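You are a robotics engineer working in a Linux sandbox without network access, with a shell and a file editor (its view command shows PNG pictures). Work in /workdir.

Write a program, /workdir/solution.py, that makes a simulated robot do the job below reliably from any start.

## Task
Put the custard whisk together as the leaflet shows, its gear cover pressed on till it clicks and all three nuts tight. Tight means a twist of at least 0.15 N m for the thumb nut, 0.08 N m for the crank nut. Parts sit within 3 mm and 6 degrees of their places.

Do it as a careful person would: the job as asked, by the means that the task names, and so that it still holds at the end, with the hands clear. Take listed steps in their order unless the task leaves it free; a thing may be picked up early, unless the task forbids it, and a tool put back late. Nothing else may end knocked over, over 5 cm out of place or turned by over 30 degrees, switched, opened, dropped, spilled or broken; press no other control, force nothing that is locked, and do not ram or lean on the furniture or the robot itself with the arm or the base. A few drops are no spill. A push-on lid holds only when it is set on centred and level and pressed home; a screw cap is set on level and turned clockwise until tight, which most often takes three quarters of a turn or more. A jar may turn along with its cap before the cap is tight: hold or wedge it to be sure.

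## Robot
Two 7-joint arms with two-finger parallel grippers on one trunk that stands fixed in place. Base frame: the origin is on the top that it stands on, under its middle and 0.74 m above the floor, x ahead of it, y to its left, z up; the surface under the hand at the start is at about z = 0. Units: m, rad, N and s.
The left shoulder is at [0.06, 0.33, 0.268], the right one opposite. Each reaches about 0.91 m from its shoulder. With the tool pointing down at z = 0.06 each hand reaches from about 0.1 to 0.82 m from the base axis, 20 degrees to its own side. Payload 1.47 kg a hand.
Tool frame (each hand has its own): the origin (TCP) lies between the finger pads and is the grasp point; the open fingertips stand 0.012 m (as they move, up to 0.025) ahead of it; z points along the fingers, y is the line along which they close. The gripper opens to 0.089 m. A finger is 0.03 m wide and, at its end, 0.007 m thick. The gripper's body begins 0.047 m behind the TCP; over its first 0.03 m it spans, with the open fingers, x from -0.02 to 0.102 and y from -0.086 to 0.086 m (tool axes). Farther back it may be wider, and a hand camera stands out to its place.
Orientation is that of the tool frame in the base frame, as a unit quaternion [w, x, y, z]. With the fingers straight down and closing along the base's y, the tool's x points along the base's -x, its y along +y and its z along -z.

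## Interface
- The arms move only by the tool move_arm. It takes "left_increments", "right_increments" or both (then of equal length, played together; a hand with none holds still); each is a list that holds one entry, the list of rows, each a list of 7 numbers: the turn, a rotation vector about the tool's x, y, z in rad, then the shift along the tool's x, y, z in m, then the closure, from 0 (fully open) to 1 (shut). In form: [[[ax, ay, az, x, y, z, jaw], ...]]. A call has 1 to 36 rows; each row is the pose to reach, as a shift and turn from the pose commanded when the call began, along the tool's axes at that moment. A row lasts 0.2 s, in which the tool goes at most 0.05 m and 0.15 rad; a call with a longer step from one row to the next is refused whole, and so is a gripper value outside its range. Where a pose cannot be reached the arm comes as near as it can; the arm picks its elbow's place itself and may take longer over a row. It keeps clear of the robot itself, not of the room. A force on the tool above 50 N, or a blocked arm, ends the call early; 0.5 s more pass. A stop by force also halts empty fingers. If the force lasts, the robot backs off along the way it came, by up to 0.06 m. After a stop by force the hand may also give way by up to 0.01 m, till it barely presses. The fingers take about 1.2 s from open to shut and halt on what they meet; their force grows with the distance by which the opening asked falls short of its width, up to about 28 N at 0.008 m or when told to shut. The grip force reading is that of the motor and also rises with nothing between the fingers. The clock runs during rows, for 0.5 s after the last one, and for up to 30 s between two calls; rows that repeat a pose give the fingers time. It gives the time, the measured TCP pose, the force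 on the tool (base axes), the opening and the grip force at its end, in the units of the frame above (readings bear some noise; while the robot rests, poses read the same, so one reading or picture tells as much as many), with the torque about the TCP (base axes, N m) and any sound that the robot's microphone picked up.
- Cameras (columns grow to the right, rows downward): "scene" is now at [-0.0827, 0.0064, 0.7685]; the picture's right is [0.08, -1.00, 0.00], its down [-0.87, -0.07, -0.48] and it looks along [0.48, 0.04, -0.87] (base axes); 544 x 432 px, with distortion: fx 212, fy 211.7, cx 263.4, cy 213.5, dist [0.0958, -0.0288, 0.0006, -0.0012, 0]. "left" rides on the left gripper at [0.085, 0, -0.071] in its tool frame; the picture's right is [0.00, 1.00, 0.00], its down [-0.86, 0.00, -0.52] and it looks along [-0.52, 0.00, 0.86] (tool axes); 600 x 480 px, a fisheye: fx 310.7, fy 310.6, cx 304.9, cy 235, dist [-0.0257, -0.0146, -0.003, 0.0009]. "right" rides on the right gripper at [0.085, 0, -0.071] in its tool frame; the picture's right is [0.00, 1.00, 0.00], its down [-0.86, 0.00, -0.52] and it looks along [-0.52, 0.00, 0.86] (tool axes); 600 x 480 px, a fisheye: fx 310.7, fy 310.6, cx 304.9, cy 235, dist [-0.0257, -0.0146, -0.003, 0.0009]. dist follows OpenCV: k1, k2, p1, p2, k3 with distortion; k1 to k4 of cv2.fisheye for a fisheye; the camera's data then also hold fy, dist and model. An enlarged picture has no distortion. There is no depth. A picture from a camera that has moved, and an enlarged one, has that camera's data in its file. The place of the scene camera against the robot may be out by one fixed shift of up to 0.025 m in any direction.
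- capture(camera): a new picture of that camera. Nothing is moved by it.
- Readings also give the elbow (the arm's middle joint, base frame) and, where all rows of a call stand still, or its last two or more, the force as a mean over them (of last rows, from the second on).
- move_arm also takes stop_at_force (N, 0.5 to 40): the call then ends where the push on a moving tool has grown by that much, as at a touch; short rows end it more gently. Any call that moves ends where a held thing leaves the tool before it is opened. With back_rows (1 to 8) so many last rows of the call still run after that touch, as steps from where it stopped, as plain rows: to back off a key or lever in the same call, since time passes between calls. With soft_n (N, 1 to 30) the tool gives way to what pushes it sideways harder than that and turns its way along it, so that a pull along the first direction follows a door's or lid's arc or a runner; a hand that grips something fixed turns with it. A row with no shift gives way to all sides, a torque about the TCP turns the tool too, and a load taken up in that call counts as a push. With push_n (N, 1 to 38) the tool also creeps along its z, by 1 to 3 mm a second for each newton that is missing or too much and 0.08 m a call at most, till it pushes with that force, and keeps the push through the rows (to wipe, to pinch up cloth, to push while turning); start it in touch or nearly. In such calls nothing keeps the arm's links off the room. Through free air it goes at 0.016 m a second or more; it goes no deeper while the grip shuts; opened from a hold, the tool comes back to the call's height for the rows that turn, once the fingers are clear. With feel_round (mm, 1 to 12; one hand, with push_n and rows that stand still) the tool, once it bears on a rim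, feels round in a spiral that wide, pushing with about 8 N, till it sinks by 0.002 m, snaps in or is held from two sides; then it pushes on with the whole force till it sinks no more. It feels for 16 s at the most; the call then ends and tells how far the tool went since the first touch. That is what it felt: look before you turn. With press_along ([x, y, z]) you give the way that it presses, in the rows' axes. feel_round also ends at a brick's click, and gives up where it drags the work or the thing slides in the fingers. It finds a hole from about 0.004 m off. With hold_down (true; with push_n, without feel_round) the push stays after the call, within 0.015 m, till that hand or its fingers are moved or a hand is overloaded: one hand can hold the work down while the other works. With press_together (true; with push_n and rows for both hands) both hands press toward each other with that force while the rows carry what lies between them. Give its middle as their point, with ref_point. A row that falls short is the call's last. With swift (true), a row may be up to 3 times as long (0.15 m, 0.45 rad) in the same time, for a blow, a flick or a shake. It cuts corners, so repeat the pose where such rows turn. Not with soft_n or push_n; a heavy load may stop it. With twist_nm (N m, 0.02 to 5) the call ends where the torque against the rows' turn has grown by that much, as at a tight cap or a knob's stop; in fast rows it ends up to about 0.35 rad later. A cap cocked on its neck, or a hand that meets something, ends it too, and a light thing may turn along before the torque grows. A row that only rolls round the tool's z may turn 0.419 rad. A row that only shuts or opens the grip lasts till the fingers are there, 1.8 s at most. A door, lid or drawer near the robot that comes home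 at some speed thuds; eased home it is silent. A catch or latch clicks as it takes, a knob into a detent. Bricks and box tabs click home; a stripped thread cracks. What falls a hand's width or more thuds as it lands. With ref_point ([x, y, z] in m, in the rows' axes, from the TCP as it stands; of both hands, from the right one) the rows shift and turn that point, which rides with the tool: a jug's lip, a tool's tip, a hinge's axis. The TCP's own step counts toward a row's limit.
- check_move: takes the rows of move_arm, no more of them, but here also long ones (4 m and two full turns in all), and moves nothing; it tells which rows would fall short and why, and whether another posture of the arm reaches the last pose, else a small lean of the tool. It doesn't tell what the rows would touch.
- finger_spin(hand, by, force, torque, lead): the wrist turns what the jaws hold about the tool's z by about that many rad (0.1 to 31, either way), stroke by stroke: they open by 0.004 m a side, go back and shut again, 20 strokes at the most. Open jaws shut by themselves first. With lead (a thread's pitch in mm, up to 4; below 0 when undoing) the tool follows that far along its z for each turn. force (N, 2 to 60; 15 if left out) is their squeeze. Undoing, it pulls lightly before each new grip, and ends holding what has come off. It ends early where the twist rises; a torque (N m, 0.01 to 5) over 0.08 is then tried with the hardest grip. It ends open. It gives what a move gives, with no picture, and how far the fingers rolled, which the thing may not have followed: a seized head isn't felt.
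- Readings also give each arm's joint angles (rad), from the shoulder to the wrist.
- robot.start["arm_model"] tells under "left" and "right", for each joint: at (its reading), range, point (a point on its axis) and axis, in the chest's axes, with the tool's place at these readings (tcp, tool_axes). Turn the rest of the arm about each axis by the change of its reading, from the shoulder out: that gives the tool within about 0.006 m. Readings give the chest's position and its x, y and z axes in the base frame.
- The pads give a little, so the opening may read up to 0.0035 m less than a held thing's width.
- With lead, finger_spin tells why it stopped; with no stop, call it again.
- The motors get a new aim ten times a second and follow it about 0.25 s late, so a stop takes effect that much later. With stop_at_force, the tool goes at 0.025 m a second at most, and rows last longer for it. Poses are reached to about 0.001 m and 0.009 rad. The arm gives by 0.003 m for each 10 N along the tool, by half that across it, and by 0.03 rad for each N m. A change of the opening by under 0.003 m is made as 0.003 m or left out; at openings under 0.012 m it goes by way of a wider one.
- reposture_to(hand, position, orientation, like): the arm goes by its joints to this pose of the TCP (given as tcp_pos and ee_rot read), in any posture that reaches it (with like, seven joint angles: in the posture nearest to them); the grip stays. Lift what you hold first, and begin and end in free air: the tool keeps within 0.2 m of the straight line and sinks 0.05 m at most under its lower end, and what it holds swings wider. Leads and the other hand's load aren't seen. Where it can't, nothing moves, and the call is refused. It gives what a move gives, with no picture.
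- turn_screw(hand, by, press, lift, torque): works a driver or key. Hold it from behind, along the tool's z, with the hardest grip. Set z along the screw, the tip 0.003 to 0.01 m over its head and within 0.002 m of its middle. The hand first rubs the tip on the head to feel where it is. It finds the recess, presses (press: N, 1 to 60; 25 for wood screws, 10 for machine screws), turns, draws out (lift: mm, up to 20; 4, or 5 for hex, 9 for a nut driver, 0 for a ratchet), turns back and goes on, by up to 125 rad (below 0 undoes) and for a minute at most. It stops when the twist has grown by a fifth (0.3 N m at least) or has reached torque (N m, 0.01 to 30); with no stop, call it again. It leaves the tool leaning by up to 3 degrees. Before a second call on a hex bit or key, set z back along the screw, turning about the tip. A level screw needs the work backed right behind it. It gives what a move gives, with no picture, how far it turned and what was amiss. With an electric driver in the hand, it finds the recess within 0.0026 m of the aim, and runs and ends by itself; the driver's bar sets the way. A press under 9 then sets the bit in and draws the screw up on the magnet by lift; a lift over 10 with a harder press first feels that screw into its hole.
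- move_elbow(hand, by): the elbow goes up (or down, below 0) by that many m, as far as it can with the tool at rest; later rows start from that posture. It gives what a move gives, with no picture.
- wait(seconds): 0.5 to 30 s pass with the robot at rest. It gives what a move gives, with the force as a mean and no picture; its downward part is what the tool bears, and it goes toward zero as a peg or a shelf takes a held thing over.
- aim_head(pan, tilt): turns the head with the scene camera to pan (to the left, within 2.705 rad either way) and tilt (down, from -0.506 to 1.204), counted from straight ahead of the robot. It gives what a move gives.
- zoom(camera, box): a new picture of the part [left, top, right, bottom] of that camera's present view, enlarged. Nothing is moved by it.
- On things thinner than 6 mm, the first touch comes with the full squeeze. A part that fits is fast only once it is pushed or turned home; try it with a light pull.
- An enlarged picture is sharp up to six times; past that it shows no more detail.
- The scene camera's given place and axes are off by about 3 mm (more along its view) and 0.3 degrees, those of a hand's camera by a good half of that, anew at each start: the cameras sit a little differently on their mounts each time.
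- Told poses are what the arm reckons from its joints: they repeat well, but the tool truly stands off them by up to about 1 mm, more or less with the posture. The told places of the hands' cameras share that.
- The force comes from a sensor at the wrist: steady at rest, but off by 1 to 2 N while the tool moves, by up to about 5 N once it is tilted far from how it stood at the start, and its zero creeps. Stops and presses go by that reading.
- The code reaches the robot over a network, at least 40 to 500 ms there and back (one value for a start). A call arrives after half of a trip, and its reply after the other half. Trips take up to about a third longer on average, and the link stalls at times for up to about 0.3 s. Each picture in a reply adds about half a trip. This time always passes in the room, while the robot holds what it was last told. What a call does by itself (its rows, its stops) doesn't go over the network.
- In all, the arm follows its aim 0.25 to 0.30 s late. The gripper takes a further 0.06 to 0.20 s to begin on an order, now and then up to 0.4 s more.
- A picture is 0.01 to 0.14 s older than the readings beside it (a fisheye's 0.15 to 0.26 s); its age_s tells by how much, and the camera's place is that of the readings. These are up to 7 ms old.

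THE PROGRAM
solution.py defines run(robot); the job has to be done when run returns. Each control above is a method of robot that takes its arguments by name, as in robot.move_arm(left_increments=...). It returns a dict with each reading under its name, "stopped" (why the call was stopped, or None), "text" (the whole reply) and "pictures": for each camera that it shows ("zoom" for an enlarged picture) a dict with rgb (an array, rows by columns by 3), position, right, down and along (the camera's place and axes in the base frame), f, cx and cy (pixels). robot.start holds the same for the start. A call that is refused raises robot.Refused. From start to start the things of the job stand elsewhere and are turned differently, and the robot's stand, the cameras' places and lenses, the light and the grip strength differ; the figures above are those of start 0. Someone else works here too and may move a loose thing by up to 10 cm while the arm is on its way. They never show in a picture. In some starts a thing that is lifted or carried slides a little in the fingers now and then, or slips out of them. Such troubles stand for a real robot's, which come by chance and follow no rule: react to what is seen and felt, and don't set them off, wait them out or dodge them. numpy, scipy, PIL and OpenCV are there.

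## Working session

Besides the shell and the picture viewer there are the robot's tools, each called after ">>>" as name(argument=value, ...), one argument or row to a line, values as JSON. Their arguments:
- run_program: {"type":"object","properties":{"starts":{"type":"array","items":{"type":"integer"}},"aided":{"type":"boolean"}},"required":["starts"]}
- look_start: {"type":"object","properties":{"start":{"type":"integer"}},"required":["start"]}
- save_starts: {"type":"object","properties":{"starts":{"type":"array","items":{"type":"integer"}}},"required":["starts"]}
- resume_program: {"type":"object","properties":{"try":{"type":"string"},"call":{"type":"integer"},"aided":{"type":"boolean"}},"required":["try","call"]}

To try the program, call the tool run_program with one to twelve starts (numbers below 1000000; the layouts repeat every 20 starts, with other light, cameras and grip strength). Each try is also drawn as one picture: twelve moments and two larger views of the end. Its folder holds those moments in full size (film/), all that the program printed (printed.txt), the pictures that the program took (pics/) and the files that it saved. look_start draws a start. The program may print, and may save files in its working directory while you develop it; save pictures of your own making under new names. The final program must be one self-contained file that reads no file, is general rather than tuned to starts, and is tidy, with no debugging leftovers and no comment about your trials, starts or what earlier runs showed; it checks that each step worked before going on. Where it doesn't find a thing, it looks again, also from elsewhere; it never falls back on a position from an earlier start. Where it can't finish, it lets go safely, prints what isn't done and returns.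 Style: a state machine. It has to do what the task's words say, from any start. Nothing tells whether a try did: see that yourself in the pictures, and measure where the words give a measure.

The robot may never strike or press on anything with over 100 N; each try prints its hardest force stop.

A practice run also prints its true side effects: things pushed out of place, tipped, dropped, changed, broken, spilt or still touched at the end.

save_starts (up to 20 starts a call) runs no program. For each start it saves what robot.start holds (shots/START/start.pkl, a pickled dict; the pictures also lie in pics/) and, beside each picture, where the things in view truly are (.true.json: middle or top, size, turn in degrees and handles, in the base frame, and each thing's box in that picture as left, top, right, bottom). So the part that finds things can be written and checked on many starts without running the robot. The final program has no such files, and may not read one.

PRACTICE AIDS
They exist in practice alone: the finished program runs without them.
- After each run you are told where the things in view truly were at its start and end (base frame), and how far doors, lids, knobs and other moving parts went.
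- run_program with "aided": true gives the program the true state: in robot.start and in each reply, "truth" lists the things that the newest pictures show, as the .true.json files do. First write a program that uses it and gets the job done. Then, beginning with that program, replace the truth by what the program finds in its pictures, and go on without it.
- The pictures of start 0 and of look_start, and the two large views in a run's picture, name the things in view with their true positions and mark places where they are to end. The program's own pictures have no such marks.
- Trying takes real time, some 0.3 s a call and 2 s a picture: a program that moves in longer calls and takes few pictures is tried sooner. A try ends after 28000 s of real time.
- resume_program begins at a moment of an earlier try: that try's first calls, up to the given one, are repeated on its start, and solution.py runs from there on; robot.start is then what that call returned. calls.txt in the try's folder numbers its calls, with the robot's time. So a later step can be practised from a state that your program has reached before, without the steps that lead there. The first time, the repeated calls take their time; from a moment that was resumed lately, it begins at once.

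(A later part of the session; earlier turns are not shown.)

```bash
cd /workdir && ls -la . dev tools runs v | head -120 && wc -l dev/*.py
```

```text
.:
total 48
drwxr-xr-x  9 agent agent  4096 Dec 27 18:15 .
drwxr-xr-x 22 root  root   4096 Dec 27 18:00 ..
drwxr-xr-x  2 agent agent  4096 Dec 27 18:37 dev
drwxr-xr-x  2 agent agent  4096 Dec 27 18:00 pics
drwxr-xr-x  6 agent agent  4096 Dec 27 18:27 runs
drwxr-xr-x 22 agent agent  4096 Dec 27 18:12 shots
-rw-r--r--  1 agent agent 11375 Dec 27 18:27 solution.py
drwxr-xr-x  3 agent agent  4096 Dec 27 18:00 start0
drwxr-xr-x  2 agent agent  4096 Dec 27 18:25 tools
drwxr-xr-x  2 agent agent  4096 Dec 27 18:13 v

dev:
total 48
drwxr-xr-x 2 agent agent 4096 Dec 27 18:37 .
drwxr-xr-x 9 agent agent 4096 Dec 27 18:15 ..
-rw-r--r-- 1 agent agent 3766 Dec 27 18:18 base0.py
-rw-r--r-- 1 agent agent 3399 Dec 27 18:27 exp_arm.py
-rw-r--r-- 1 agent agent 3247 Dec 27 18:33 lib.py
-rw-r--r-- 1 agent agent 2956 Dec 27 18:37 models_fit.py
-rw-r--r-- 1 agent agent 2707 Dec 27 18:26 p0_head.py
-rw-r--r-- 1 agent agent 5326 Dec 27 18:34 p1_shape.py
-rw-r--r-- 1 agent agent 7832 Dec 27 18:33 p2_vision.py
-rw-r--r-- 1 agent agent 3828 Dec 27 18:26 p3_arm.py

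runs:
total 24
drwxr-xr-x 6 agent agent 4096 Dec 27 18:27 .
drwxr-xr-x 9 agent agent 4096 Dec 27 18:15 ..
drwxr-xr-x 4 agent agent 4096 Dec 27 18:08 001_start0
drwxr-xr-x 4 agent agent 4096 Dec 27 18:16 003_start0
drwxr-xr-x 4 agent agent 4096 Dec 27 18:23 004_start0
drwxr-xr-x 4 agent agent 4096 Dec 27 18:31 005_start0

tools:
total 24
drwxr-xr-x 2 agent agent 4096 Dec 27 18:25 .
drwxr-xr-x 9 agent agent 4096 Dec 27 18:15 ..
-rw-r--r-- 1 agent agent  817 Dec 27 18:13 lay.py
-rw-r--r-- 1 agent agent  712 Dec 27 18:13 mont.py
-rw-r--r-- 1 agent agent 1849 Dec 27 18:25 rect.py
-rw-r--r-- 1 agent agent  656 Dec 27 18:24 showlog.py

v:
total 13112
drwxr-xr-x 2 agent agent    4096 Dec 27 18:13 .
drwxr-xr-x 9 agent agent    4096 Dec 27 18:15 ..
-rw-r--r-- 1 agent agent 5305307 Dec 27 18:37 a.png
-rw-r--r-- 1 agent agent 1489061 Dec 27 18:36 b.png
-rw-r--r-- 1 agent agent 3377525 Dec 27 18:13 l0.png
-rw-r--r-- 1 agent agent 3236816 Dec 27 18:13 l1.png
   64 dev/base0.py
   52 dev/exp_arm.py
   47 dev/lib.py
   32 dev/models_fit.py
  113 dev/p0_head.py
  102 dev/p1_shape.py
  154 dev/p2_vision.py
   77 dev/p3_arm.py
  641 total
```

```bash
cd /workdir && cat dev/p0_head.py dev/p1_shape.py
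```

```text
"""Assembles the custard whisk with two arms.

Each part is found by its colour, measured by fitting its edges in the hand cameras' pictures, stood
upright if need be, measured again in the fingers and set in its place by sight and touch.
"""
import itertools
from dataclasses import dataclass, field

import cv2
import numpy as np
from scipy.spatial import ConvexHull
from scipy.spatial.transform import Rotation

MM = 1e-3
DEG = np.pi / 180
EX, EY, EZ = np.eye(3)


class Trouble(Exception):
    """A step did not work; the state machine decides what to do about it."""


# ---------------------------------------------------------------------------------------------
# Rigid motions (4 x 4 matrices)
# ---------------------------------------------------------------------------------------------

def unit(v):
    return v / (np.linalg.norm(v, axis=-1, keepdims=True) + 1e-12)


def norm(v):
    return float(np.linalg.norm(v))


def wrap(angle, period=2 * np.pi):
    return (angle + period / 2) % period - period / 2


def turn(rotvec):
    pose = np.eye(4)
    pose[:3, :3] = cv2.Rodrigues(np.array(rotvec, float))[0]
    return pose


def shift(vector):
    pose = np.eye(4)
    pose[:3, 3] = vector
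    return pose


def spin(angle):
    return turn(EZ * angle)


def placed(pose, position):
    pose = pose.copy()
    pose[:3, 3] = position
    return pose


def inverse(pose):
    result = np.eye(4)
    result[:3, :3] = pose[:3, :3].T
    result[:3, 3] = -pose[:3, :3].T @ pose[:3, 3]
    return result


def apply(pose, points):
    return np.asarray(points) @ pose[:3, :3].T + pose[:3, 3]


def rotvec_of(pose):
    return Rotation.from_matrix(pose[:3, :3]).as_rotvec()


def angle_between(a, b):
    return float(np.arctan2(norm(np.cross(a, b)), np.dot(a, b)))


def swing(a, b):
    """The rotation vector of the least turn that takes direction a to direction b."""
    axis = np.cross(a, b)
    if norm(axis) < 1e-9:
        axis = np.cross(a, EX if abs(a[0]) < 0.9 else EY)
    return unit(axis) * angle_between(a, b)


def tilt_of(pose):
    return angle_between(pose[:3, 2], EZ)


def yaw_of(pose):
    level = turn(swing(pose[:3, 2], EZ)) @ pose
    return float(np.arctan2(level[1, 0], level[0, 0]))


def heading(angle):
    return np.array([np.cos(angle), np.sin(angle), 0.0])


def gap_between(a, b):
    """Distance and angle between two poses."""
    return norm(a[:3, 3] - b[:3, 3]), norm(rotvec_of(inverse(a) @ b))


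FINGERS_DOWN = np.diag([-1.0, 1.0, -1.0, 1.0])


def tool_pose(position, yaw=0.0, pitch=0.0):
    """The tool pointing down; with pitch, its fingers lean away from the camera's side."""
    return shift(position) @ spin(yaw) @ FINGERS_DOWN @ turn(-EY * pitch)


# ---------------------------------------------------------------------------------------------
# Shapes: the edges that a camera sees of a part, and the convex lumps that hide them
# ---------------------------------------------------------------------------------------------

def circle(radius, z, count=32, phase=0.0, at=(0.0, 0.0)):
    angles = phase + np.arange(count) * 2 * np.pi / count
    return np.c_[at[0] + radius * np.cos(angles), at[1] + radius * np.sin(angles), np.full(count, z)]


def hexagon(across_flats, z, phase=0.0):
    return circle(across_flats / np.sqrt(3), z, 6, phase)


def rectangle(x0, x1, y0, y1, z):
    return np.array([[x0, y0, z], [x1, y0, z], [x1, y1, z], [x0, y1, z]], float)


def lathe(profile, count=32, at=(0.0, 0.0)):
    return [circle(radius, z, count, at=at) for radius, z in profile]


def block(x0, x1, y0, y1, z0, z1):
    return [rectangle(x0, x1, y0, y1, z0), rectangle(x0, x1, y0, y1, z1)]


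def wire(a, b, radius):
    along = shift(a) @ turn(swing(EZ, np.subtract(b, a)))
    return [apply(along, circle(radius, z, 14)) for z in (0, norm(np.subtract(b, a)))]


class Shape:
    """Made of lofts (stacks of convex loops) and rims (lines on a face), given in mm."""

    def __init__(self, lofts, rims=(), hidden=(), spacing=0.8):
        rows = [row for loops in lofts for row in self.loft_edges(loops)]
        for loop, normal in rims:
            rows.append((loop, np.roll(loop, -1, 0), *[np.tile(normal, (len(loop), 1))] * 2))
        a, b, self.face_a, self.face_b = (np.concatenate(column) for column in zip(*rows))
        self.ends = np.stack([a, b], 1) * MM
        cosine = (self.face_a * self.face_b).sum(1)
        self.sharp = (cosine < np.cos(28 * DEG)) | (np.arange(len(a)) >= len(a) - sum(len(r[0]) for r in rims))
        length = np.linalg.norm(b - a, axis=1)
        count = np.ceil(length / spacing).astype(int)
        self.edge = np.repeat(np.arange(len(a)), count)
        self.share = np.concatenate([(np.arange(n) + 0.5) / n for n in count])[:, None]
        self.points = (a[self.edge] * (1 - self.share) + b[self.edge] * self.share) * MM
        self.tangents = unit(b - a)[self.edge]
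        self.lengths = (length / np.maximum(count, 1))[self.edge]
        self.lumps = [np.vstack(loops[i:i + 2]) * MM
                      for loops in (*lofts, *hidden) for i in range(len(loops) - 1)]
        planes = [np.unique(ConvexHull(lump).equations.round(6), axis=0) for lump in self.lumps]
        self.planes = np.vstack(planes).astype(np.float32)
        self.first_plane = np.cumsum([0] + [len(p) for p in planes[:-1]])
        corners = np.vstack(self.lumps)
        self.corners = corners[ConvexHull(corners).vertices]
        self.middle = (corners.min(0) + corners.max(0)) / 2
        self.radius = float(np.linalg.norm(self.corners - self.middle, axis=1).max())
        self.templates = {}

    @staticmethod
    def loft_edges(loops):
        up = unit(loops[-1].mean(0) - loops[0].mean(0))
        faces = [np.tile(-up, (len(loops[0]), 1))]
        for low, high in zip(loops, loops[1:]):
            faces.append(unit(np.cross(np.roll(low, -1, 0) - low, high - low)))
            yield low, high, np.roll(faces[-1], 1, 0), faces[-1]
        faces.append(-faces[0])
        for loop, below, above in zip(loops, faces, faces[1:]):
            yield loop, np.roll(loop, -1, 0), below, above

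    def hides(self, points, eye):
        """Which of the points this shape hides from the eye (all in the shape's frame)."""
        points = np.asarray(points, np.float32).reshape(-1, 3)
        height = points @ self.planes[:, :3].T + self.planes[:, 3]
        rate = (self.planes[:, :3] @ eye + self.planes[:, 3]).astype(np.float32) - height
        crossing = -height / np.where(np.abs(rate) < 1e-9, 1e-9, rate)
        enter = np.maximum.reduceat(np.where(rate < 0, crossing, 0), self.first_plane, 1)
        leave = np.minimum.reduceat(np.where(rate >= 0, crossing, 1), self.first_plane, 1)
        return (np.maximum(enter, 0) < np.minimum(leave, 1)).any(1)

    def seen_from(self, eye, most=700):
        """Indices and weights of the edge points that the eye sees."""
        sight = eye - self.ends.mean(1)
        front_a, front_b = (self.face_a * sight).sum(1) > 0, (self.face_b * sight).sum(1) > 0
        weight = np.where(front_a != front_b, 1.0, 0.6 * (self.sharp & front_a))[self.edge]
        weight *= self.lengths * np.linalg.norm(np.cross(self.tangents, unit(eye - self.points)), axis=1)
        total = np.cumsum(weight)
        index, count = np.unique(np.searchsorted(total, (np.arange(most) + 0.5) / most * total[-1]),
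                                 return_counts=True)
        outward = unit(self.face_a + self.face_b)[self.edge[index]]
        free = ~self.hides(self.points[index] + 0.12 * MM * outward, eye)
        return index[free], count[free].astype(float)

    def template(self, direction):
        """A few edge points as seen from afar in about this direction."""
        key = tuple(np.round(direction * 5).astype(int))
        if key not in self.templates:
            index, weight = self.seen_from(self.middle + 0.25 * unit(np.array(key, float)), 220)
            self.templates[key] = self.points[index] - self.middle, self.tangents[index], weight / weight.sum()
        return self.templates[key]
```

```bash
cd /workdir && cat dev/p2_vision.py dev/p3_arm.py dev/exp_arm.py
```

```text
# ---------------------------------------------------------------------------------------------
# Pictures, and fitting a shape's edges to them
# ---------------------------------------------------------------------------------------------

class View:
    """A picture without distortion and its camera's pose (x right, y down, z along the view)."""

    def __init__(self, rgb, camera, focal, centre, blockers=()):
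        self.rgb, self.camera, self.focal, self.centre = rgb, camera, focal, np.array(centre, float)
        self.blockers = list(blockers)
        self.tensors = {}

    @property
    def eye(self):
        return self.camera[:3, 3]

    def project(self, points):
        local = apply(inverse(self.camera), points)
        depth = np.maximum(local[..., 2:], 1e-3)
        return self.centre + self.focal * local[..., :2] / depth, depth[..., 0]

    def ray(self, pixels):
        flat = (np.asarray(pixels, float) - self.centre) / self.focal
        return unit(np.concatenate([flat, np.ones_like(flat[..., :1])], -1) @ self.camera[:3, :3].T)

    def on_plane(self, pixels, height):
        ray = self.ray(pixels)
        return self.eye + ray * (height - self.eye[2]) / np.minimum(ray[..., 2:], -1e-3)

    def inside(self, pixels, border=3):
        return ((pixels > border) & (pixels < np.array(self.rgb.shape[1::-1]) - 1 - border)).all(-1)

    def sees(self, points):
        free = self.inside(self.project(points)[0])
        for shape, pose in self.blockers:
            local = inverse(pose)
            free &= ~shape.hides(apply(local, points), apply(local, self.eye))
        return free

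    def tensor(self, blur):
        """The colour gradient's outer product at each pixel."""
        if blur not in self.tensors:
            image = cv2.GaussianBlur(np.log(self.rgb.astype(np.float32) + 20), (0, 0), blur)
            gx, gy = (cv2.Sobel(image, cv2.CV_32F, *order, scale=blur / 8) for order in ((1, 0), (0, 1)))
            self.tensors[blur] = np.dstack([(gx * gx).mean(2), (gx * gy).mean(2), (gy * gy).mean(2)])
        return self.tensors[blur]

    def aimed(self, point, reach, size):
        """The part of the picture round a point, as a camera aimed at that point would take it."""
        camera = placed(turn(swing(self.camera[:3, 2], point - self.eye)) @ self.camera, self.eye)
        view = View(None, camera, size / 2 * norm(point - self.eye) / reach, [size / 2] * 2, self.blockers)
        grid = np.dstack(np.meshgrid(np.arange(size), np.arange(size)))
        pixels = self.project(self.eye + view.ray(grid))[0].astype(np.float32)
        shrink = np.linalg.norm(pixels[size // 2, size // 2 + 1] - pixels[size // 2, size // 2])
        rgb = cv2.GaussianBlur(self.rgb, (0, 0), max(0.4 * shrink, 0.3))
        view.rgb = cv2.remap(rgb, pixels, None, cv2.INTER_LINEAR, borderMode=cv2.BORDER_REPLICATE)
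        return view


def edge_strength(tensor, nx, ny):
    """The gradient across an edge with this normal, less that along it."""
    xx, xy, yy = tensor[..., 0], tensor[..., 1], tensor[..., 2]
    across = np.maximum(xx * nx * nx + 2 * xy * nx * ny + yy * ny * ny, 0)
    return np.sqrt(across) - 1.3 * np.sqrt(np.maximum(xx + yy - across, 0))


def match_edges(view, pixels, normals, reach):
    """For each pixel, the offset along its normal to the likeliest edge, and how clear that edge is."""
    blur = 1.1 if reach < 5 else 1.8 if reach < 12 else 3.0
    step = 0.6 * blur
    offsets = np.arange(-int(reach / step) - 1, int(reach / step) + 2) * step
    line = (pixels[:, None] + offsets[None, :, None] * normals[:, None]).astype(np.float32)
    tangent = (normals[:, None, ::-1] * [1, -1] * 1.5 * blur).astype(np.float32)
    tensor = sum(cv2.remap(view.tensor(blur), line + k * tangent, None, cv2.INTER_LINEAR) for k in (-1, 0, 1)) / 3
    strength = edge_strength(tensor, normals[:, :1], normals[:, 1:])
    left, middle, right = strength[:, :-2], strength[:, 1:-1], strength[:, 2:]
    clear = np.where((middle >= left) & (middle > right) & (middle > 0.004), middle / (np.abs(middle) + 0.02), 0)
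    best = (clear * np.exp(-1.2 * (offsets[1:-1] / reach) ** 2)).argmax(1)
    rows = np.arange(len(best))
    left, middle, right = left[rows, best], middle[rows, best], right[rows, best]
    finer = 0.5 * (left - right) / np.minimum(left + right - 2 * middle, -1e-9)
    return offsets[best + 1] + np.clip(finer, -0.5, 0.5) * step, clear[rows, best]


@dataclass
class Fit:
    pose: np.ndarray
    scores: list
    slips: np.ndarray = None

    @property
    def score(self):
        return float(np.mean(self.scores))


def visible_edges(shape, pose, view, most):
    index, weight = shape.seen_from(apply(inverse(pose), view.eye), most)
    free = view.sees(apply(pose, shape.points[index]))
    return index[free], weight[free] / max(weight[free].sum(), 0.35 * weight.sum(), 1e-9)


def edge_normals(view, points, tangents):
    pixels, depth = view.project(points)
    along = unit(view.project(points + 0.1 * MM * tangents)[0] - pixels)
    return pixels, along[:, ::-1] * [1, -1], depth


def fit_edges(shape, pose, views, reach=3 * MM, loose=(10 * MM, 20 * DEG), axes=np.eye(3), play=0.3 * MM, most=600):
    """Moves the shape until its edges lie on those in the views.

    reach: how far off the first pose may be. loose: the spread allowed round it, as shift and turn (one value
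    or three, along the given axes). play: how far each view's camera may stand off its told place.
    """
    first, count = pose, 6 + 2 * len(views)
    spread = np.r_[np.ones(3) * loose[0], np.ones(3) * loose[1]]
    prior = np.zeros((count, count))
    prior[:6, :6] = np.kron(np.eye(2), axes) @ np.diag(spread ** -2) @ np.kron(np.eye(2), axes).T
    prior[6:, 6:] = np.eye(count - 6) * play ** -2
    slips, scores = np.zeros((len(views), 2)), [0.0] * len(views)
    for stage, share in enumerate((1, 1, 0.7, 0.5, 0.35, 0.25, 0.15, 0.1, 0, 0)):
        if stage % 3 == 0:
            seen = [visible_edges(shape, pose, view, most) for view in views]
        pivot = apply(pose, shape.middle)
        terms = []
        for k, (view, (index, weight)) in enumerate(zip(views, seen)):
            if len(index) < 5:
                scores[k] = 0.0
                continue
            points = apply(pose, shape.points[index])
            pixels, normals, depth = edge_normals(view, points, shape.tangents[index] @ pose[:3, :3].T)
            scale = view.focal / depth
            window = max(share * reach * scale.mean(), 2.2, 0.25 * MM * scale.mean())
            offset, clear = match_edges(view, pixels + slips[k] * scale.mean(), normals, window)
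            scores[k] = float(weight @ (clear * np.exp(-(offset / window / 0.7) ** 2)))
            slope = (pixels - view.centre) / view.focal
            push = np.c_[normals, -(normals * slope).sum(1)] @ view.camera[:3, :3].T
            jacobian = np.zeros((len(index), count))
            jacobian[:, :6] = np.c_[push, np.cross(points - pivot, push)]
            jacobian[:, 6 + 2 * k:8 + 2 * k] = normals
            terms.append((jacobian, offset / scale, weight * clear, 0.35 * window / scale.mean()))
        state = np.r_[pivot - apply(first, shape.middle), rotvec_of(pose @ first.T), slips.ravel()]
        step = np.zeros(count)
        for _ in range(4):
            hessian, gradient = prior.copy(), -prior @ state
            for jacobian, offset, weight, noise in terms:
                weight = 60 * weight / (noise ** 2 + (offset - jacobian @ step) ** 2)
                hessian += jacobian.T @ (jacobian * weight[:, None])
                gradient += jacobian.T @ (offset * weight)
            step = np.linalg.solve(hessian, gradient)
        pose = shift(pivot + step[:3]) @ turn(step[3:6]) @ shift(-pivot) @ pose
        slips += step[6:].reshape(-1, 2)
    return Fit(pose, scores, slips)


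# ---------------------------------------------------------------------------------------------
# Arms
# ---------------------------------------------------------------------------------------------

class Kinematics:
    """The arm's joints, to foresee which poses it reaches and which way its wrist has to turn."""

    def __init__(self, start, side):
        model = start["arm_model"][side]
        chest = shift(start["chest position"])
        self.at = np.array(model["at"])
        self.limits = np.array(model["range"])
        self.points = apply(chest, model["point"])
        self.axes = unit(np.array(model["axis"]))
        tool = np.eye(4)
        tool[:3, :3] = Rotation.from_matrix(np.array(model["tool_axes"]).T).as_matrix()
        self.tool = chest @ placed(tool, model["tcp"])
        self.shoulder = self.points[1]

    def chain(self, joints):
        """The tool's pose, and each joint's point and axis."""
        rot, offset = np.eye(3), np.zeros(3)
        points, axes = np.empty((7, 3)), np.empty((7, 3))
        for i in range(7):
            points[i], axes[i] = rot @ self.points[i] + offset, rot @ self.axes[i]
            rot = rot @ cv2.Rodrigues(self.axes[i] * (joints[i] - self.at[i]))[0]
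            offset = points[i] - rot @ self.points[i]
        pose = np.eye(4)
        pose[:3, :3] = rot
        return placed(pose, offset) @ self.tool, points, axes

    def follow(self, pose, joints, rounds=8):
        """Joints for a pose near the given joints' own, with the elbow drawn upright."""
        joints = np.array(joints, float)
        for _ in range(rounds):
            tool, points, axes = self.chain(joints)
            error = np.r_[pose[:3, 3] - tool[:3, 3], 0.3 * rotvec_of(pose @ tool.T)]
            jacobian = np.vstack([np.cross(axes, tool[:3, 3] - points).T, 0.3 * axes.T])
            solve = jacobian.T @ np.linalg.inv(jacobian @ jacobian.T + 1e-4 * np.eye(6))
            wish = np.zeros(7)
            wish[2] = -0.5 * joints[2]
            step = solve @ error + wish - solve @ (jacobian @ wish)
            joints += step * min(1.0, 0.6 / (np.abs(step).max() + 1e-9))
            if norm(error) < 5e-4 and np.abs(step).max() < 0.02:
                break
        return joints, norm(error) < 3e-3

    def posture(self, pose):
        """The arm's natural joints for a pose, or None."""
        wrist = pose[:3, 3] - 0.25 * pose[:3, 2] - self.shoulder
        joints = np.array([-self.axes[0][2] * -np.arctan2(wrist[1], wrist[0]), -0.3, 0, 2.4, 0, 1.0, 0])
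        tool, _, axes = self.chain(joints)
        aligned = turn(swing(tool[:3, 2], pose[:3, 2])) @ tool
        joints[6] = rotvec_of(pose @ aligned.T) @ pose[:3, 2] * np.sign(axes[6] @ tool[:3, 2])
        joints, reached = self.follow(pose, joints, 30)
        joints[6] = wrap(joints[6])
        return joints if reached else None

    def margin(self, joints):
        """How far the nearest joint is from its limit."""
        if joints is None:
            return -1.0
        return float(np.minimum(joints - self.limits[:, 0], self.limits[:, 1] - joints).min())


def glide(start, goal, step=0.04, roll=0.0):
    """Poses on a straight line; the lean and the roll round the vertical change evenly."""
    leans = [swing(-EZ, pose[:3, 2]) for pose in (start, goal)]
    yaws = [yaw_of(turn(-lean) @ pose @ FINGERS_DOWN) for lean, pose in zip(leans, (start, goal))]
    rolled = roll + wrap(yaws[1] - yaws[0] - roll)
    swept = np.hypot(rolled, norm(leans[1] - leans[0]))
    count = int(np.ceil(max(norm(goal[:3, 3] - start[:3, 3]) / step, swept / min(0.13, step * 6), 1)))
    return [shift(start[:3, 3] + (goal[:3, 3] - start[:3, 3]) * s)
            @ turn(leans[0] + (leans[1] - leans[0]) * s) @ spin(yaws[0] + rolled * s) @ FINGERS_DOWN
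            for s in np.arange(1, count + 1) / count]


import time,pickle
np.set_printoptions(precision=2,suppress=True,linewidth=170)
class XArm:
    def __init__(s,robot,side,log):
        s.robot=robot; s.side=side; s.K=Kinematics(robot.start,side); s.read(robot.start); s.jaw=0.0 if s.opening>0.085 else 1.0; s.log=log; s.aim=s.pose
    def read(s,r):
        w,x,y,z=r[s.side+'_ee_rot']; s.pose=np.eye(4); s.pose[:3,:3]=Rotation.from_quat([x,y,z,w]).as_matrix(); s.pose[:3,3]=r[s.side+'_tcp_pos']
        s.q=np.array(r[s.side+'_joint angles']); s.opening=r[s.side+'_opening']; s.F=np.array(r[s.side+'_ft_force']); s.M=np.array(r[s.side+'_moment']); s.r=r
    def rows(s,poses,base):
        out=[]
        for P in poses:
            D=inverse(base)@P; out.append([*map(float,rotvec_of(D)),*map(float,D[:3,3]),float(s.jaw)])
        return {s.side+'_increments':[out]}
    def extra(s,r):
        return [l for l in r['text'].split('\n') if not l.startswith(('left_','right_','chest','time_s','head')) and 'allow a turn' not in l]
    def run(s,poses,**kw):
        for i in range(0,len(poses),20 if not kw else 36):
            part=poses[i:i+(20 if not kw else 36)]; t=time.time()
            r=s.robot.move_arm(**s.rows(part,s.aim),**kw); s.read(r); s.aim=part[-1]
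            print(s.side,len(part),'dt%.1f'%(time.time()-t),'p',s.pose[:3,3]*1000,'err',(s.pose[:3,3]-s.aim[:3,3])*1000,rotvec_of(s.pose@s.aim.T)/DEG,'F',s.F,'M',s.M,'op',s.opening,'q',s.q,s.extra(r))
            if r['stopped'] or 'push_n' in kw: s.aim=s.pose; return r
            if gap_between(s.pose,s.aim)[0]>0.012: raise Trouble('short')
        return r
    def go(s,T,step=0.04,hold=0,**kw):
        best=None
        for roll in (0,2*np.pi*0.6,-2*np.pi*0.6):
            path=glide(s.aim,T,step,roll); q=s.q; m=9
            for P in path: q,ok=s.K.follow(P,q); m=min(m,s.K.margin(q) if ok else -1)
            if best is None or m>best[0]: best=(m,path)
            if m>0.03: break
        if best[0]<-0.01: print('unreachable',best[0]); raise Trouble('unreach')
        return s.run(best[1]+[T]*hold,**kw)
    def grip(s,jaw):
        s.jaw=jaw; return s.run([s.aim])
    def zoom(s,P,rad,tag):
        p0=s.robot.start['pictures'][s.side]; T=s.pose; a=np.radians(31.1)
        d=apply(inverse(T),P)-[0.085,0,-0.071]; x,y,z=d[1],d@[-np.cos(a),0,-np.sin(a)],d@[-np.sin(a),0,np.cos(a)]
        r=np.hypot(x,y)+1e-9; th=np.arctan2(r,z); k=p0['dist']; td=th*(1+k[0]*th**2+k[1]*th**4)
        u=np.array([p0['cx']+p0['f']*td*x/r,p0['cy']+p0['f']*td*y/r]); k=rad/norm(d)*p0['f']
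        return s.zbox([int(max(0,u[0]-k)),int(max(0,u[1]-k)),int(min(600,u[0]+k)),int(min(480,u[1]+k))],tag)
    def zbox(s,box,tag):
        z=s.robot.zoom(camera=s.side,box=box)['pictures']['zoom']; s.log.append((tag,s.side,s.pose,dict(z),s.opening)); pickle.dump(s.log,open('log.pkl','wb')); return z
    def travel(s,T,zs=0.2):
        if norm(T[:2,3]-s.aim[:2,3])>0.12 or gap_between(T,s.aim)[1]>0.7:
            if s.aim[2,3]<zs: s.go(placed(s.aim,[*s.aim[:2,3],zs]))
            s.go(placed(T,[*T[:2,3],max(zs,T[2,3])]))
        return s.go(T,hold=1)
    def view(s,P,rad,tag,yaw,pitch,dist,ang):
        T=tool_pose([0,0,0],yaw*DEG,pitch*DEG); a=ang*DEG
        T[:3,3]=np.array(P)-T[:3,:3]@(np.array([0.085,0,-0.071])+dist*np.array([-np.sin(a),0,np.cos(a)]))
        if s.K.margin(s.K.posture(T))<0.08: print('skip',tag,yaw,pitch); return
        s.travel(T); return s.zoom(P,rad,tag)
```

```bash
cd /workdir && cat dev/lib.py dev/models_fit.py; cat tools/mont.py tools/showlog.py tools/lay.py
```

```text
import pickle,sys,inspect,time,json
for _f in ('p0_head','p1_shape','p2_vision'): exec(open(f'/workdir/dev/{_f}.py').read())
np.set_printoptions(precision=2,suppress=True,linewidth=170)
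def mkview(p,fix=np.eye(4)):
    C=np.eye(4); C[:3,:3]=Rotation.from_matrix(np.c_[p['right'],p['down'],p['along']]).as_matrix(); C[:3,3]=p['position']
    return View(p['rgb'],C@fix,p['f'],[p['cx'],p['cy']])
def draw(shape,pose,view,slip=(0,0),sc=1.0,crop=True,col=(0,255,0),im=None):
    idx,w=visible_edges(shape,pose,view,900); px,d=view.project(apply(pose,shape.points[idx]))
    if im is None: im=(255*(view.rgb[:,:,::-1]/255.)**0.7).astype(np.uint8).copy()
    if len(idx)==0: return im
    px=px+np.array(slip)*view.focal/d.mean()
    if crop:
        c=(px.min(0)+px.max(0))/2; r=(px.max(0)-px.min(0)).max()*0.56; N=int(400*sc); k=N/2/r
        im=cv2.warpAffine(im,np.array([[k,0,N/2-k*c[0]],[0,k,N/2-k*c[1]]]),(N,N),flags=cv2.INTER_CUBIC); px=(px-c)*k+N/2
    for p in px: cv2.circle(im,(int(p[0]*16),int(p[1]*16)),8,col,-1,cv2.LINE_AA,4)
    return im
def grid(ims,cols):
    H=max(i.shape[0] for i in ims); W=max(i.shape[1] for i in ims)
    M=np.zeros(((len(ims)+cols-1)//cols*H,cols*W,3),np.uint8)
    for k,i in enumerate(ims): M[k//cols*H:k//cols*H+i.shape[0],k%cols*W:k%cols*W+i.shape[1]]=i
    return M
def fitdims(fn,pose,views,free=None,init={},reach=(1.5,1,0.7,0.5,0.3,0.25),play=0.4,sig=1.5,fixpose=None,spacing=0.8):
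    D={k:float(v.default) for k,v in inspect.signature(fn).parameters.items()}; D.update(init); D0=dict(D)
    free=list(D) if free is None else free
    slips=np.zeros((len(views),2)); n=6+2*len(views)+len(free)
    for rc in reach:
      for rep in range(2):
        S=Shape(*fn(**D),spacing=spacing); dP=[]
        for k in free:
            S2=Shape(*fn(**{**D,k:D[k]+0.01}),spacing=50); de=(S2.ends-S.ends)[S.edge]/0.01
            dP.append(de[:,0]*(1-S.share)+de[:,1]*S.share)
        pivot=apply(pose,S.middle); Js=[];os_=[];ws=[]
        for k,v in enumerate(views):
            idx,w=visible_edges(S,pose,v,1200); P=apply(pose,S.points[idx]); px,nr,d=edge_normals(v,P,S.tangents[idx]@pose[:3,:3].T); sc=v.focal/d
            win=max(rc*MM*sc.mean(),2.2); o,c=match_edges(v,px+slips[k]*sc.mean(),nr,win)
            push=np.c_[nr,-(nr*(px-v.centre)/v.focal).sum(1)]@v.camera[:3,:3].T
            J=np.zeros((len(idx),n)); J[:,:6]=np.c_[push,np.cross(P-pivot,push)]; J[:,6+2*k:8+2*k]=nr
            for j,dp in enumerate(dP): J[:,6+2*len(views)+j]=((dp[idx]@pose[:3,:3].T)*push).sum(1)
            Js.append(J); os_.append(o/sc); ws.append(np.c_[w*c,np.full(len(w),0.35*win/sc.mean())])
        J=np.vstack(Js); o=np.concatenate(os_); w=np.vstack(ws)
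        pr=np.r_[[1/0.01**2]*3,[1/0.2**2]*3,[1/(play*MM)**2]*(2*len(views)),[1/sig**2]*len(free)]
        state=np.r_[np.zeros(6),slips.ravel(),[D[k]-D0[k] for k in free]]; st=np.zeros(n)
        for _ in range(4):
            W=200*w[:,0]/(w[:,1]**2+(o-J@st)**2); st=np.linalg.solve(np.diag(pr)+J.T@(J*W[:,None]),J.T@(o*W)-pr*state)
        pose=shift(pivot+st[:3])@turn(st[3:6])@shift(-pivot)@pose; slips+=st[6:6+2*len(views)].reshape(-1,2)
        for j,k in enumerate(free): D[k]+=st[6+2*len(views)+j]
    return D,pose,slips,Shape(*fn(**D),spacing=spacing)
# parametric models for measuring
def tooth(root,tip,h,w,wt,knee,ch,top,angle):
    def sec(z,k,t): return np.array([[root-1,-w*k,z],[knee,-w*k,z],[t,-wt*k,z],[t,wt*k,z],[knee,w*k,z],[root-1,w*k,z]])
    return [apply(spin(angle),l) for l in (sec(0,top,tip-0.5),sec(ch,1,tip),sec(h-ch,1,tip),sec(h,top,tip-0.5))]
def sg(root=12,tip=16.8,h=12,w=1.4,wt=0.6,knee=14.6,ch=2,top=0.4,sq=4.3):
    return [lathe([(root,0),(root,h)])]+[tooth(root,tip,h,w,wt,knee,ch,top,(15+30*k)*DEG) for k in range(12)],[(circle(sq,h,4),EZ)]
def lg(root=19.5,tip=24.3,h=12,w=1.4,wt=0.6,knee=22.1,ch=2,top=0.4,hub=10,hz=23.5,af=14,H=35,cz=33.5,caf=12.5,hole=5):
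    return [lathe([(root,0),(root,h)]),lathe([(hub,h),(hub,hz)]),[hexagon(af,hz),hexagon(af,cz),hexagon(caf,H)]]+[tooth(root,tip,h,w,wt,knee,ch,top,(20*k)*DEG) for k in range(18)],[(circle(hole,H),EZ)]
def cover(a=59,b=29,H=25,hole=11): return [block(-a,a,-b,b,0,H)],[(circle(hole,H),EZ)]
def cnut(R=11.1,rb=7.9,hb=4.5,hs=5.5,hc=15,H=16,rt=10.3,hole=3.3):
    return [lathe([(rb,0),(rb,hb),(R,hs),(R,hc),(rt,H)])],[(circle(hole,H),EZ),(circle(hole,0),-EZ)]
def tnut(R=12.3,rb=7.9,hb=5.5,hs=6.3,hc=17.2,H=18,rt=11.6,hole=3.3): return cnut(R,rb,hb,hs,hc,H,rt,hole)
def crank(af=24.2,h=12,inner=14.6,w=6.3,z0=0,z1=8,end=62,kx=54,kr=10.4,k0=6,kz0=14,kz1=36,H=40,kt=7):
    return [[hexagon(af,0),hexagon(af,h)],block(10,end,-w,w,z0,z1),lathe([(k0,z1),(kr,kz0),(kr,kz1),(kt,H)],at=(kx,0))],[(hexagon(inner,h),EZ),(hexagon(inner,0),-EZ)]
def beater(r=3.95,r0=3,z0=1.2,zs=85.5,sq=3.93,zt=97.8,H=102,st=1.63,a0=23.5,a1=62,r1=13.5,b0=25.5,b1=59.5,r2=19.5,c0=35,c1=50,wr=1.2):
    path=[(r-1,a0),(r1,b0),(r2,c0),(r2,c1),(r1,b1),(r-1,a1)]
    W=[wire(apply(spin(k*np.pi/2+np.pi/4),[p[0],0,p[1]]),apply(spin(k*np.pi/2+np.pi/4),[q[0],0,q[1]]),wr) for k in range(4) for p,q in zip(path,path[1:])]
    return [lathe([(r0,0),(r,z0),(r,zs)],24),[circle(sq,zs,4),circle(sq,zt,4),circle(st,H,4)]]+W,[]
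def bridge(a=105,b=29,t=10,pa=55.3,pb=26,pt=14,sx=88,sr=3.2,bx=37.5,br=4.2,pr=4,pz=48.3,tr=3,tz=60.7,H=62.2,tt=2):
    return [block(-a,a,-b,b,0,t),block(-pa,pa,-pb,pb,t,pt),lathe([(pr,pt),(pr,pz)],24),lathe([(tr,pz),(tr,tz),(tt,H)],24)],[(circle(sr,t,at=(s*sx,0)),EZ) for s in (1,-1)]+[(circle(br,pt,at=(s*bx,0)),EZ) for s in (1,-1)]
def jar(R=68,z0=65,z1=81,lx=101.7,lw=13.8,l0=66.5,l1=81.3,sx=88,sr=3,sz=103.5,H=105,st=2,bx=37.9,kr=10,kz=26,kf=7.5,k0=6):
    L=[lathe([(R,z0),(R,z1)],64)]; rims=[]
    for s in (1,-1):
        L+=[block(*sorted((s*(R-2),s*lx)),-lw,lw,l0,l1),lathe([(sr,l1),(sr,sz),(st,H)],24,at=(s*sx,0))]
    return L,rims
def sockets(bx=37.9,kr=10,kz=26,kf=7.5,k0=6,hole=4.3):
    return [lathe([(kr,k0),(kr,kz)],at=(s*bx,0)) for s in (1,-1)],[(circle(kf,kz,at=(s*bx,0)),EZ) for s in (1,-1)]
def fingers(w=15,tip=12,back=-25,pad=2,t=7,fw=15,ftip=12,o=44.4):
    L=[]
    for s in (1,-1):
        L+=[block(-w,w,*sorted((s*o,s*(o+pad))),back,tip),block(-fw,fw,*sorted((s*(o+pad),s*(o+t))),0,ftip)]
    return L,[]
import sys,cv2,numpy as np
# mont.py out cols scale [rot] files...
out=sys.argv[1]; cols=int(sys.argv[2]); sc=float(sys.argv[3]); fs=sys.argv[4:]
rot=False
if fs[0]=='rot': rot=True; fs=fs[1:]
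ims=[]
for f in fs:
    im=cv2.imread(f)
    if rot: im=im[::-1,::-1].copy()
    im=cv2.resize(im,None,fx=sc,fy=sc,interpolation=cv2.INTER_AREA if sc<1 else cv2.INTER_CUBIC)
    cv2.putText(im,'/'.join(f.split('/')[-3::2])[:-4],(3,12),0,0.4,(0,255,0),1)
    ims.append(im)
H=max(i.shape[0] for i in ims); W=max(i.shape[1] for i in ims)
rows=(len(ims)+cols-1)//cols
M=np.zeros((rows*H,cols*W,3),np.uint8)
for k,i in enumerate(ims):
    M[k//cols*H:k//cols*H+i.shape[0],k%cols*W:k%cols*W+i.shape[1]]=i
cv2.imwrite(out,M)
import sys,pickle,cv2,numpy as np
L=pickle.load(open(sys.argv[1],'rb')); out=sys.argv[2]; cols=int(sys.argv[3]); sc=float(sys.argv[4]); tags=sys.argv[5:]
ims=[]
for i,l in enumerate(L):
    if l[0] in tags or str(i) in tags:
        im=cv2.resize(l[3]['rgb'][:,:,::-1].copy(),None,fx=sc,fy=sc,interpolation=cv2.INTER_AREA if sc<1 else cv2.INTER_CUBIC); cv2.putText(im,f'{i} {l[0]}',(3,14),0,0.5,(0,255,0),1); ims.append(im)
H=max(i.shape[0] for i in ims); W=max(i.shape[1] for i in ims)
M=np.zeros(((len(ims)+cols-1)//cols*H,cols*W,3),np.uint8)
for k,i in enumerate(ims): M[k//cols*H:k//cols*H+i.shape[0],k%cols*W:k%cols*W+i.shape[1]]=i
cv2.imwrite(out,M)
import json,pickle,glob,numpy as np
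for s in range(20):
    st=pickle.load(open(f'shots/{s}/start.pkl','rb'))
    T={}
    for c in ('scene','left','right'):
        for t in json.load(open(f'shots/{s}/pics/000_{c}.true.json'))['things']:
            T[(t['name'],tuple(t['centre']))]=t
    print(s,'L',np.round(st['left_tcp_pos'],2),'R',np.round(st['right_tcp_pos'],2),st.get('head pan, tilt'),np.round(st['pictures']['scene']['position'],3))
    print('   '+'; '.join(f"{k[0].replace('whisk ','')} {t['centre'][0]*1000:.0f},{t['centre'][1]*1000:.0f},{t['centre'][2]*1000:.0f} y{t['yaw']:.0f} t{t['tilt']}" for k,t in sorted(T.items())))
    S={k[0]:tuple(t['size']) for k,t in T.items()}
    if s==0: S0=S
    print('   ',{k:v for k,v in S.items() if S0.get(k)!=v}) if any(S0.get(k)!=v for k,v in S.items()) else 0
```

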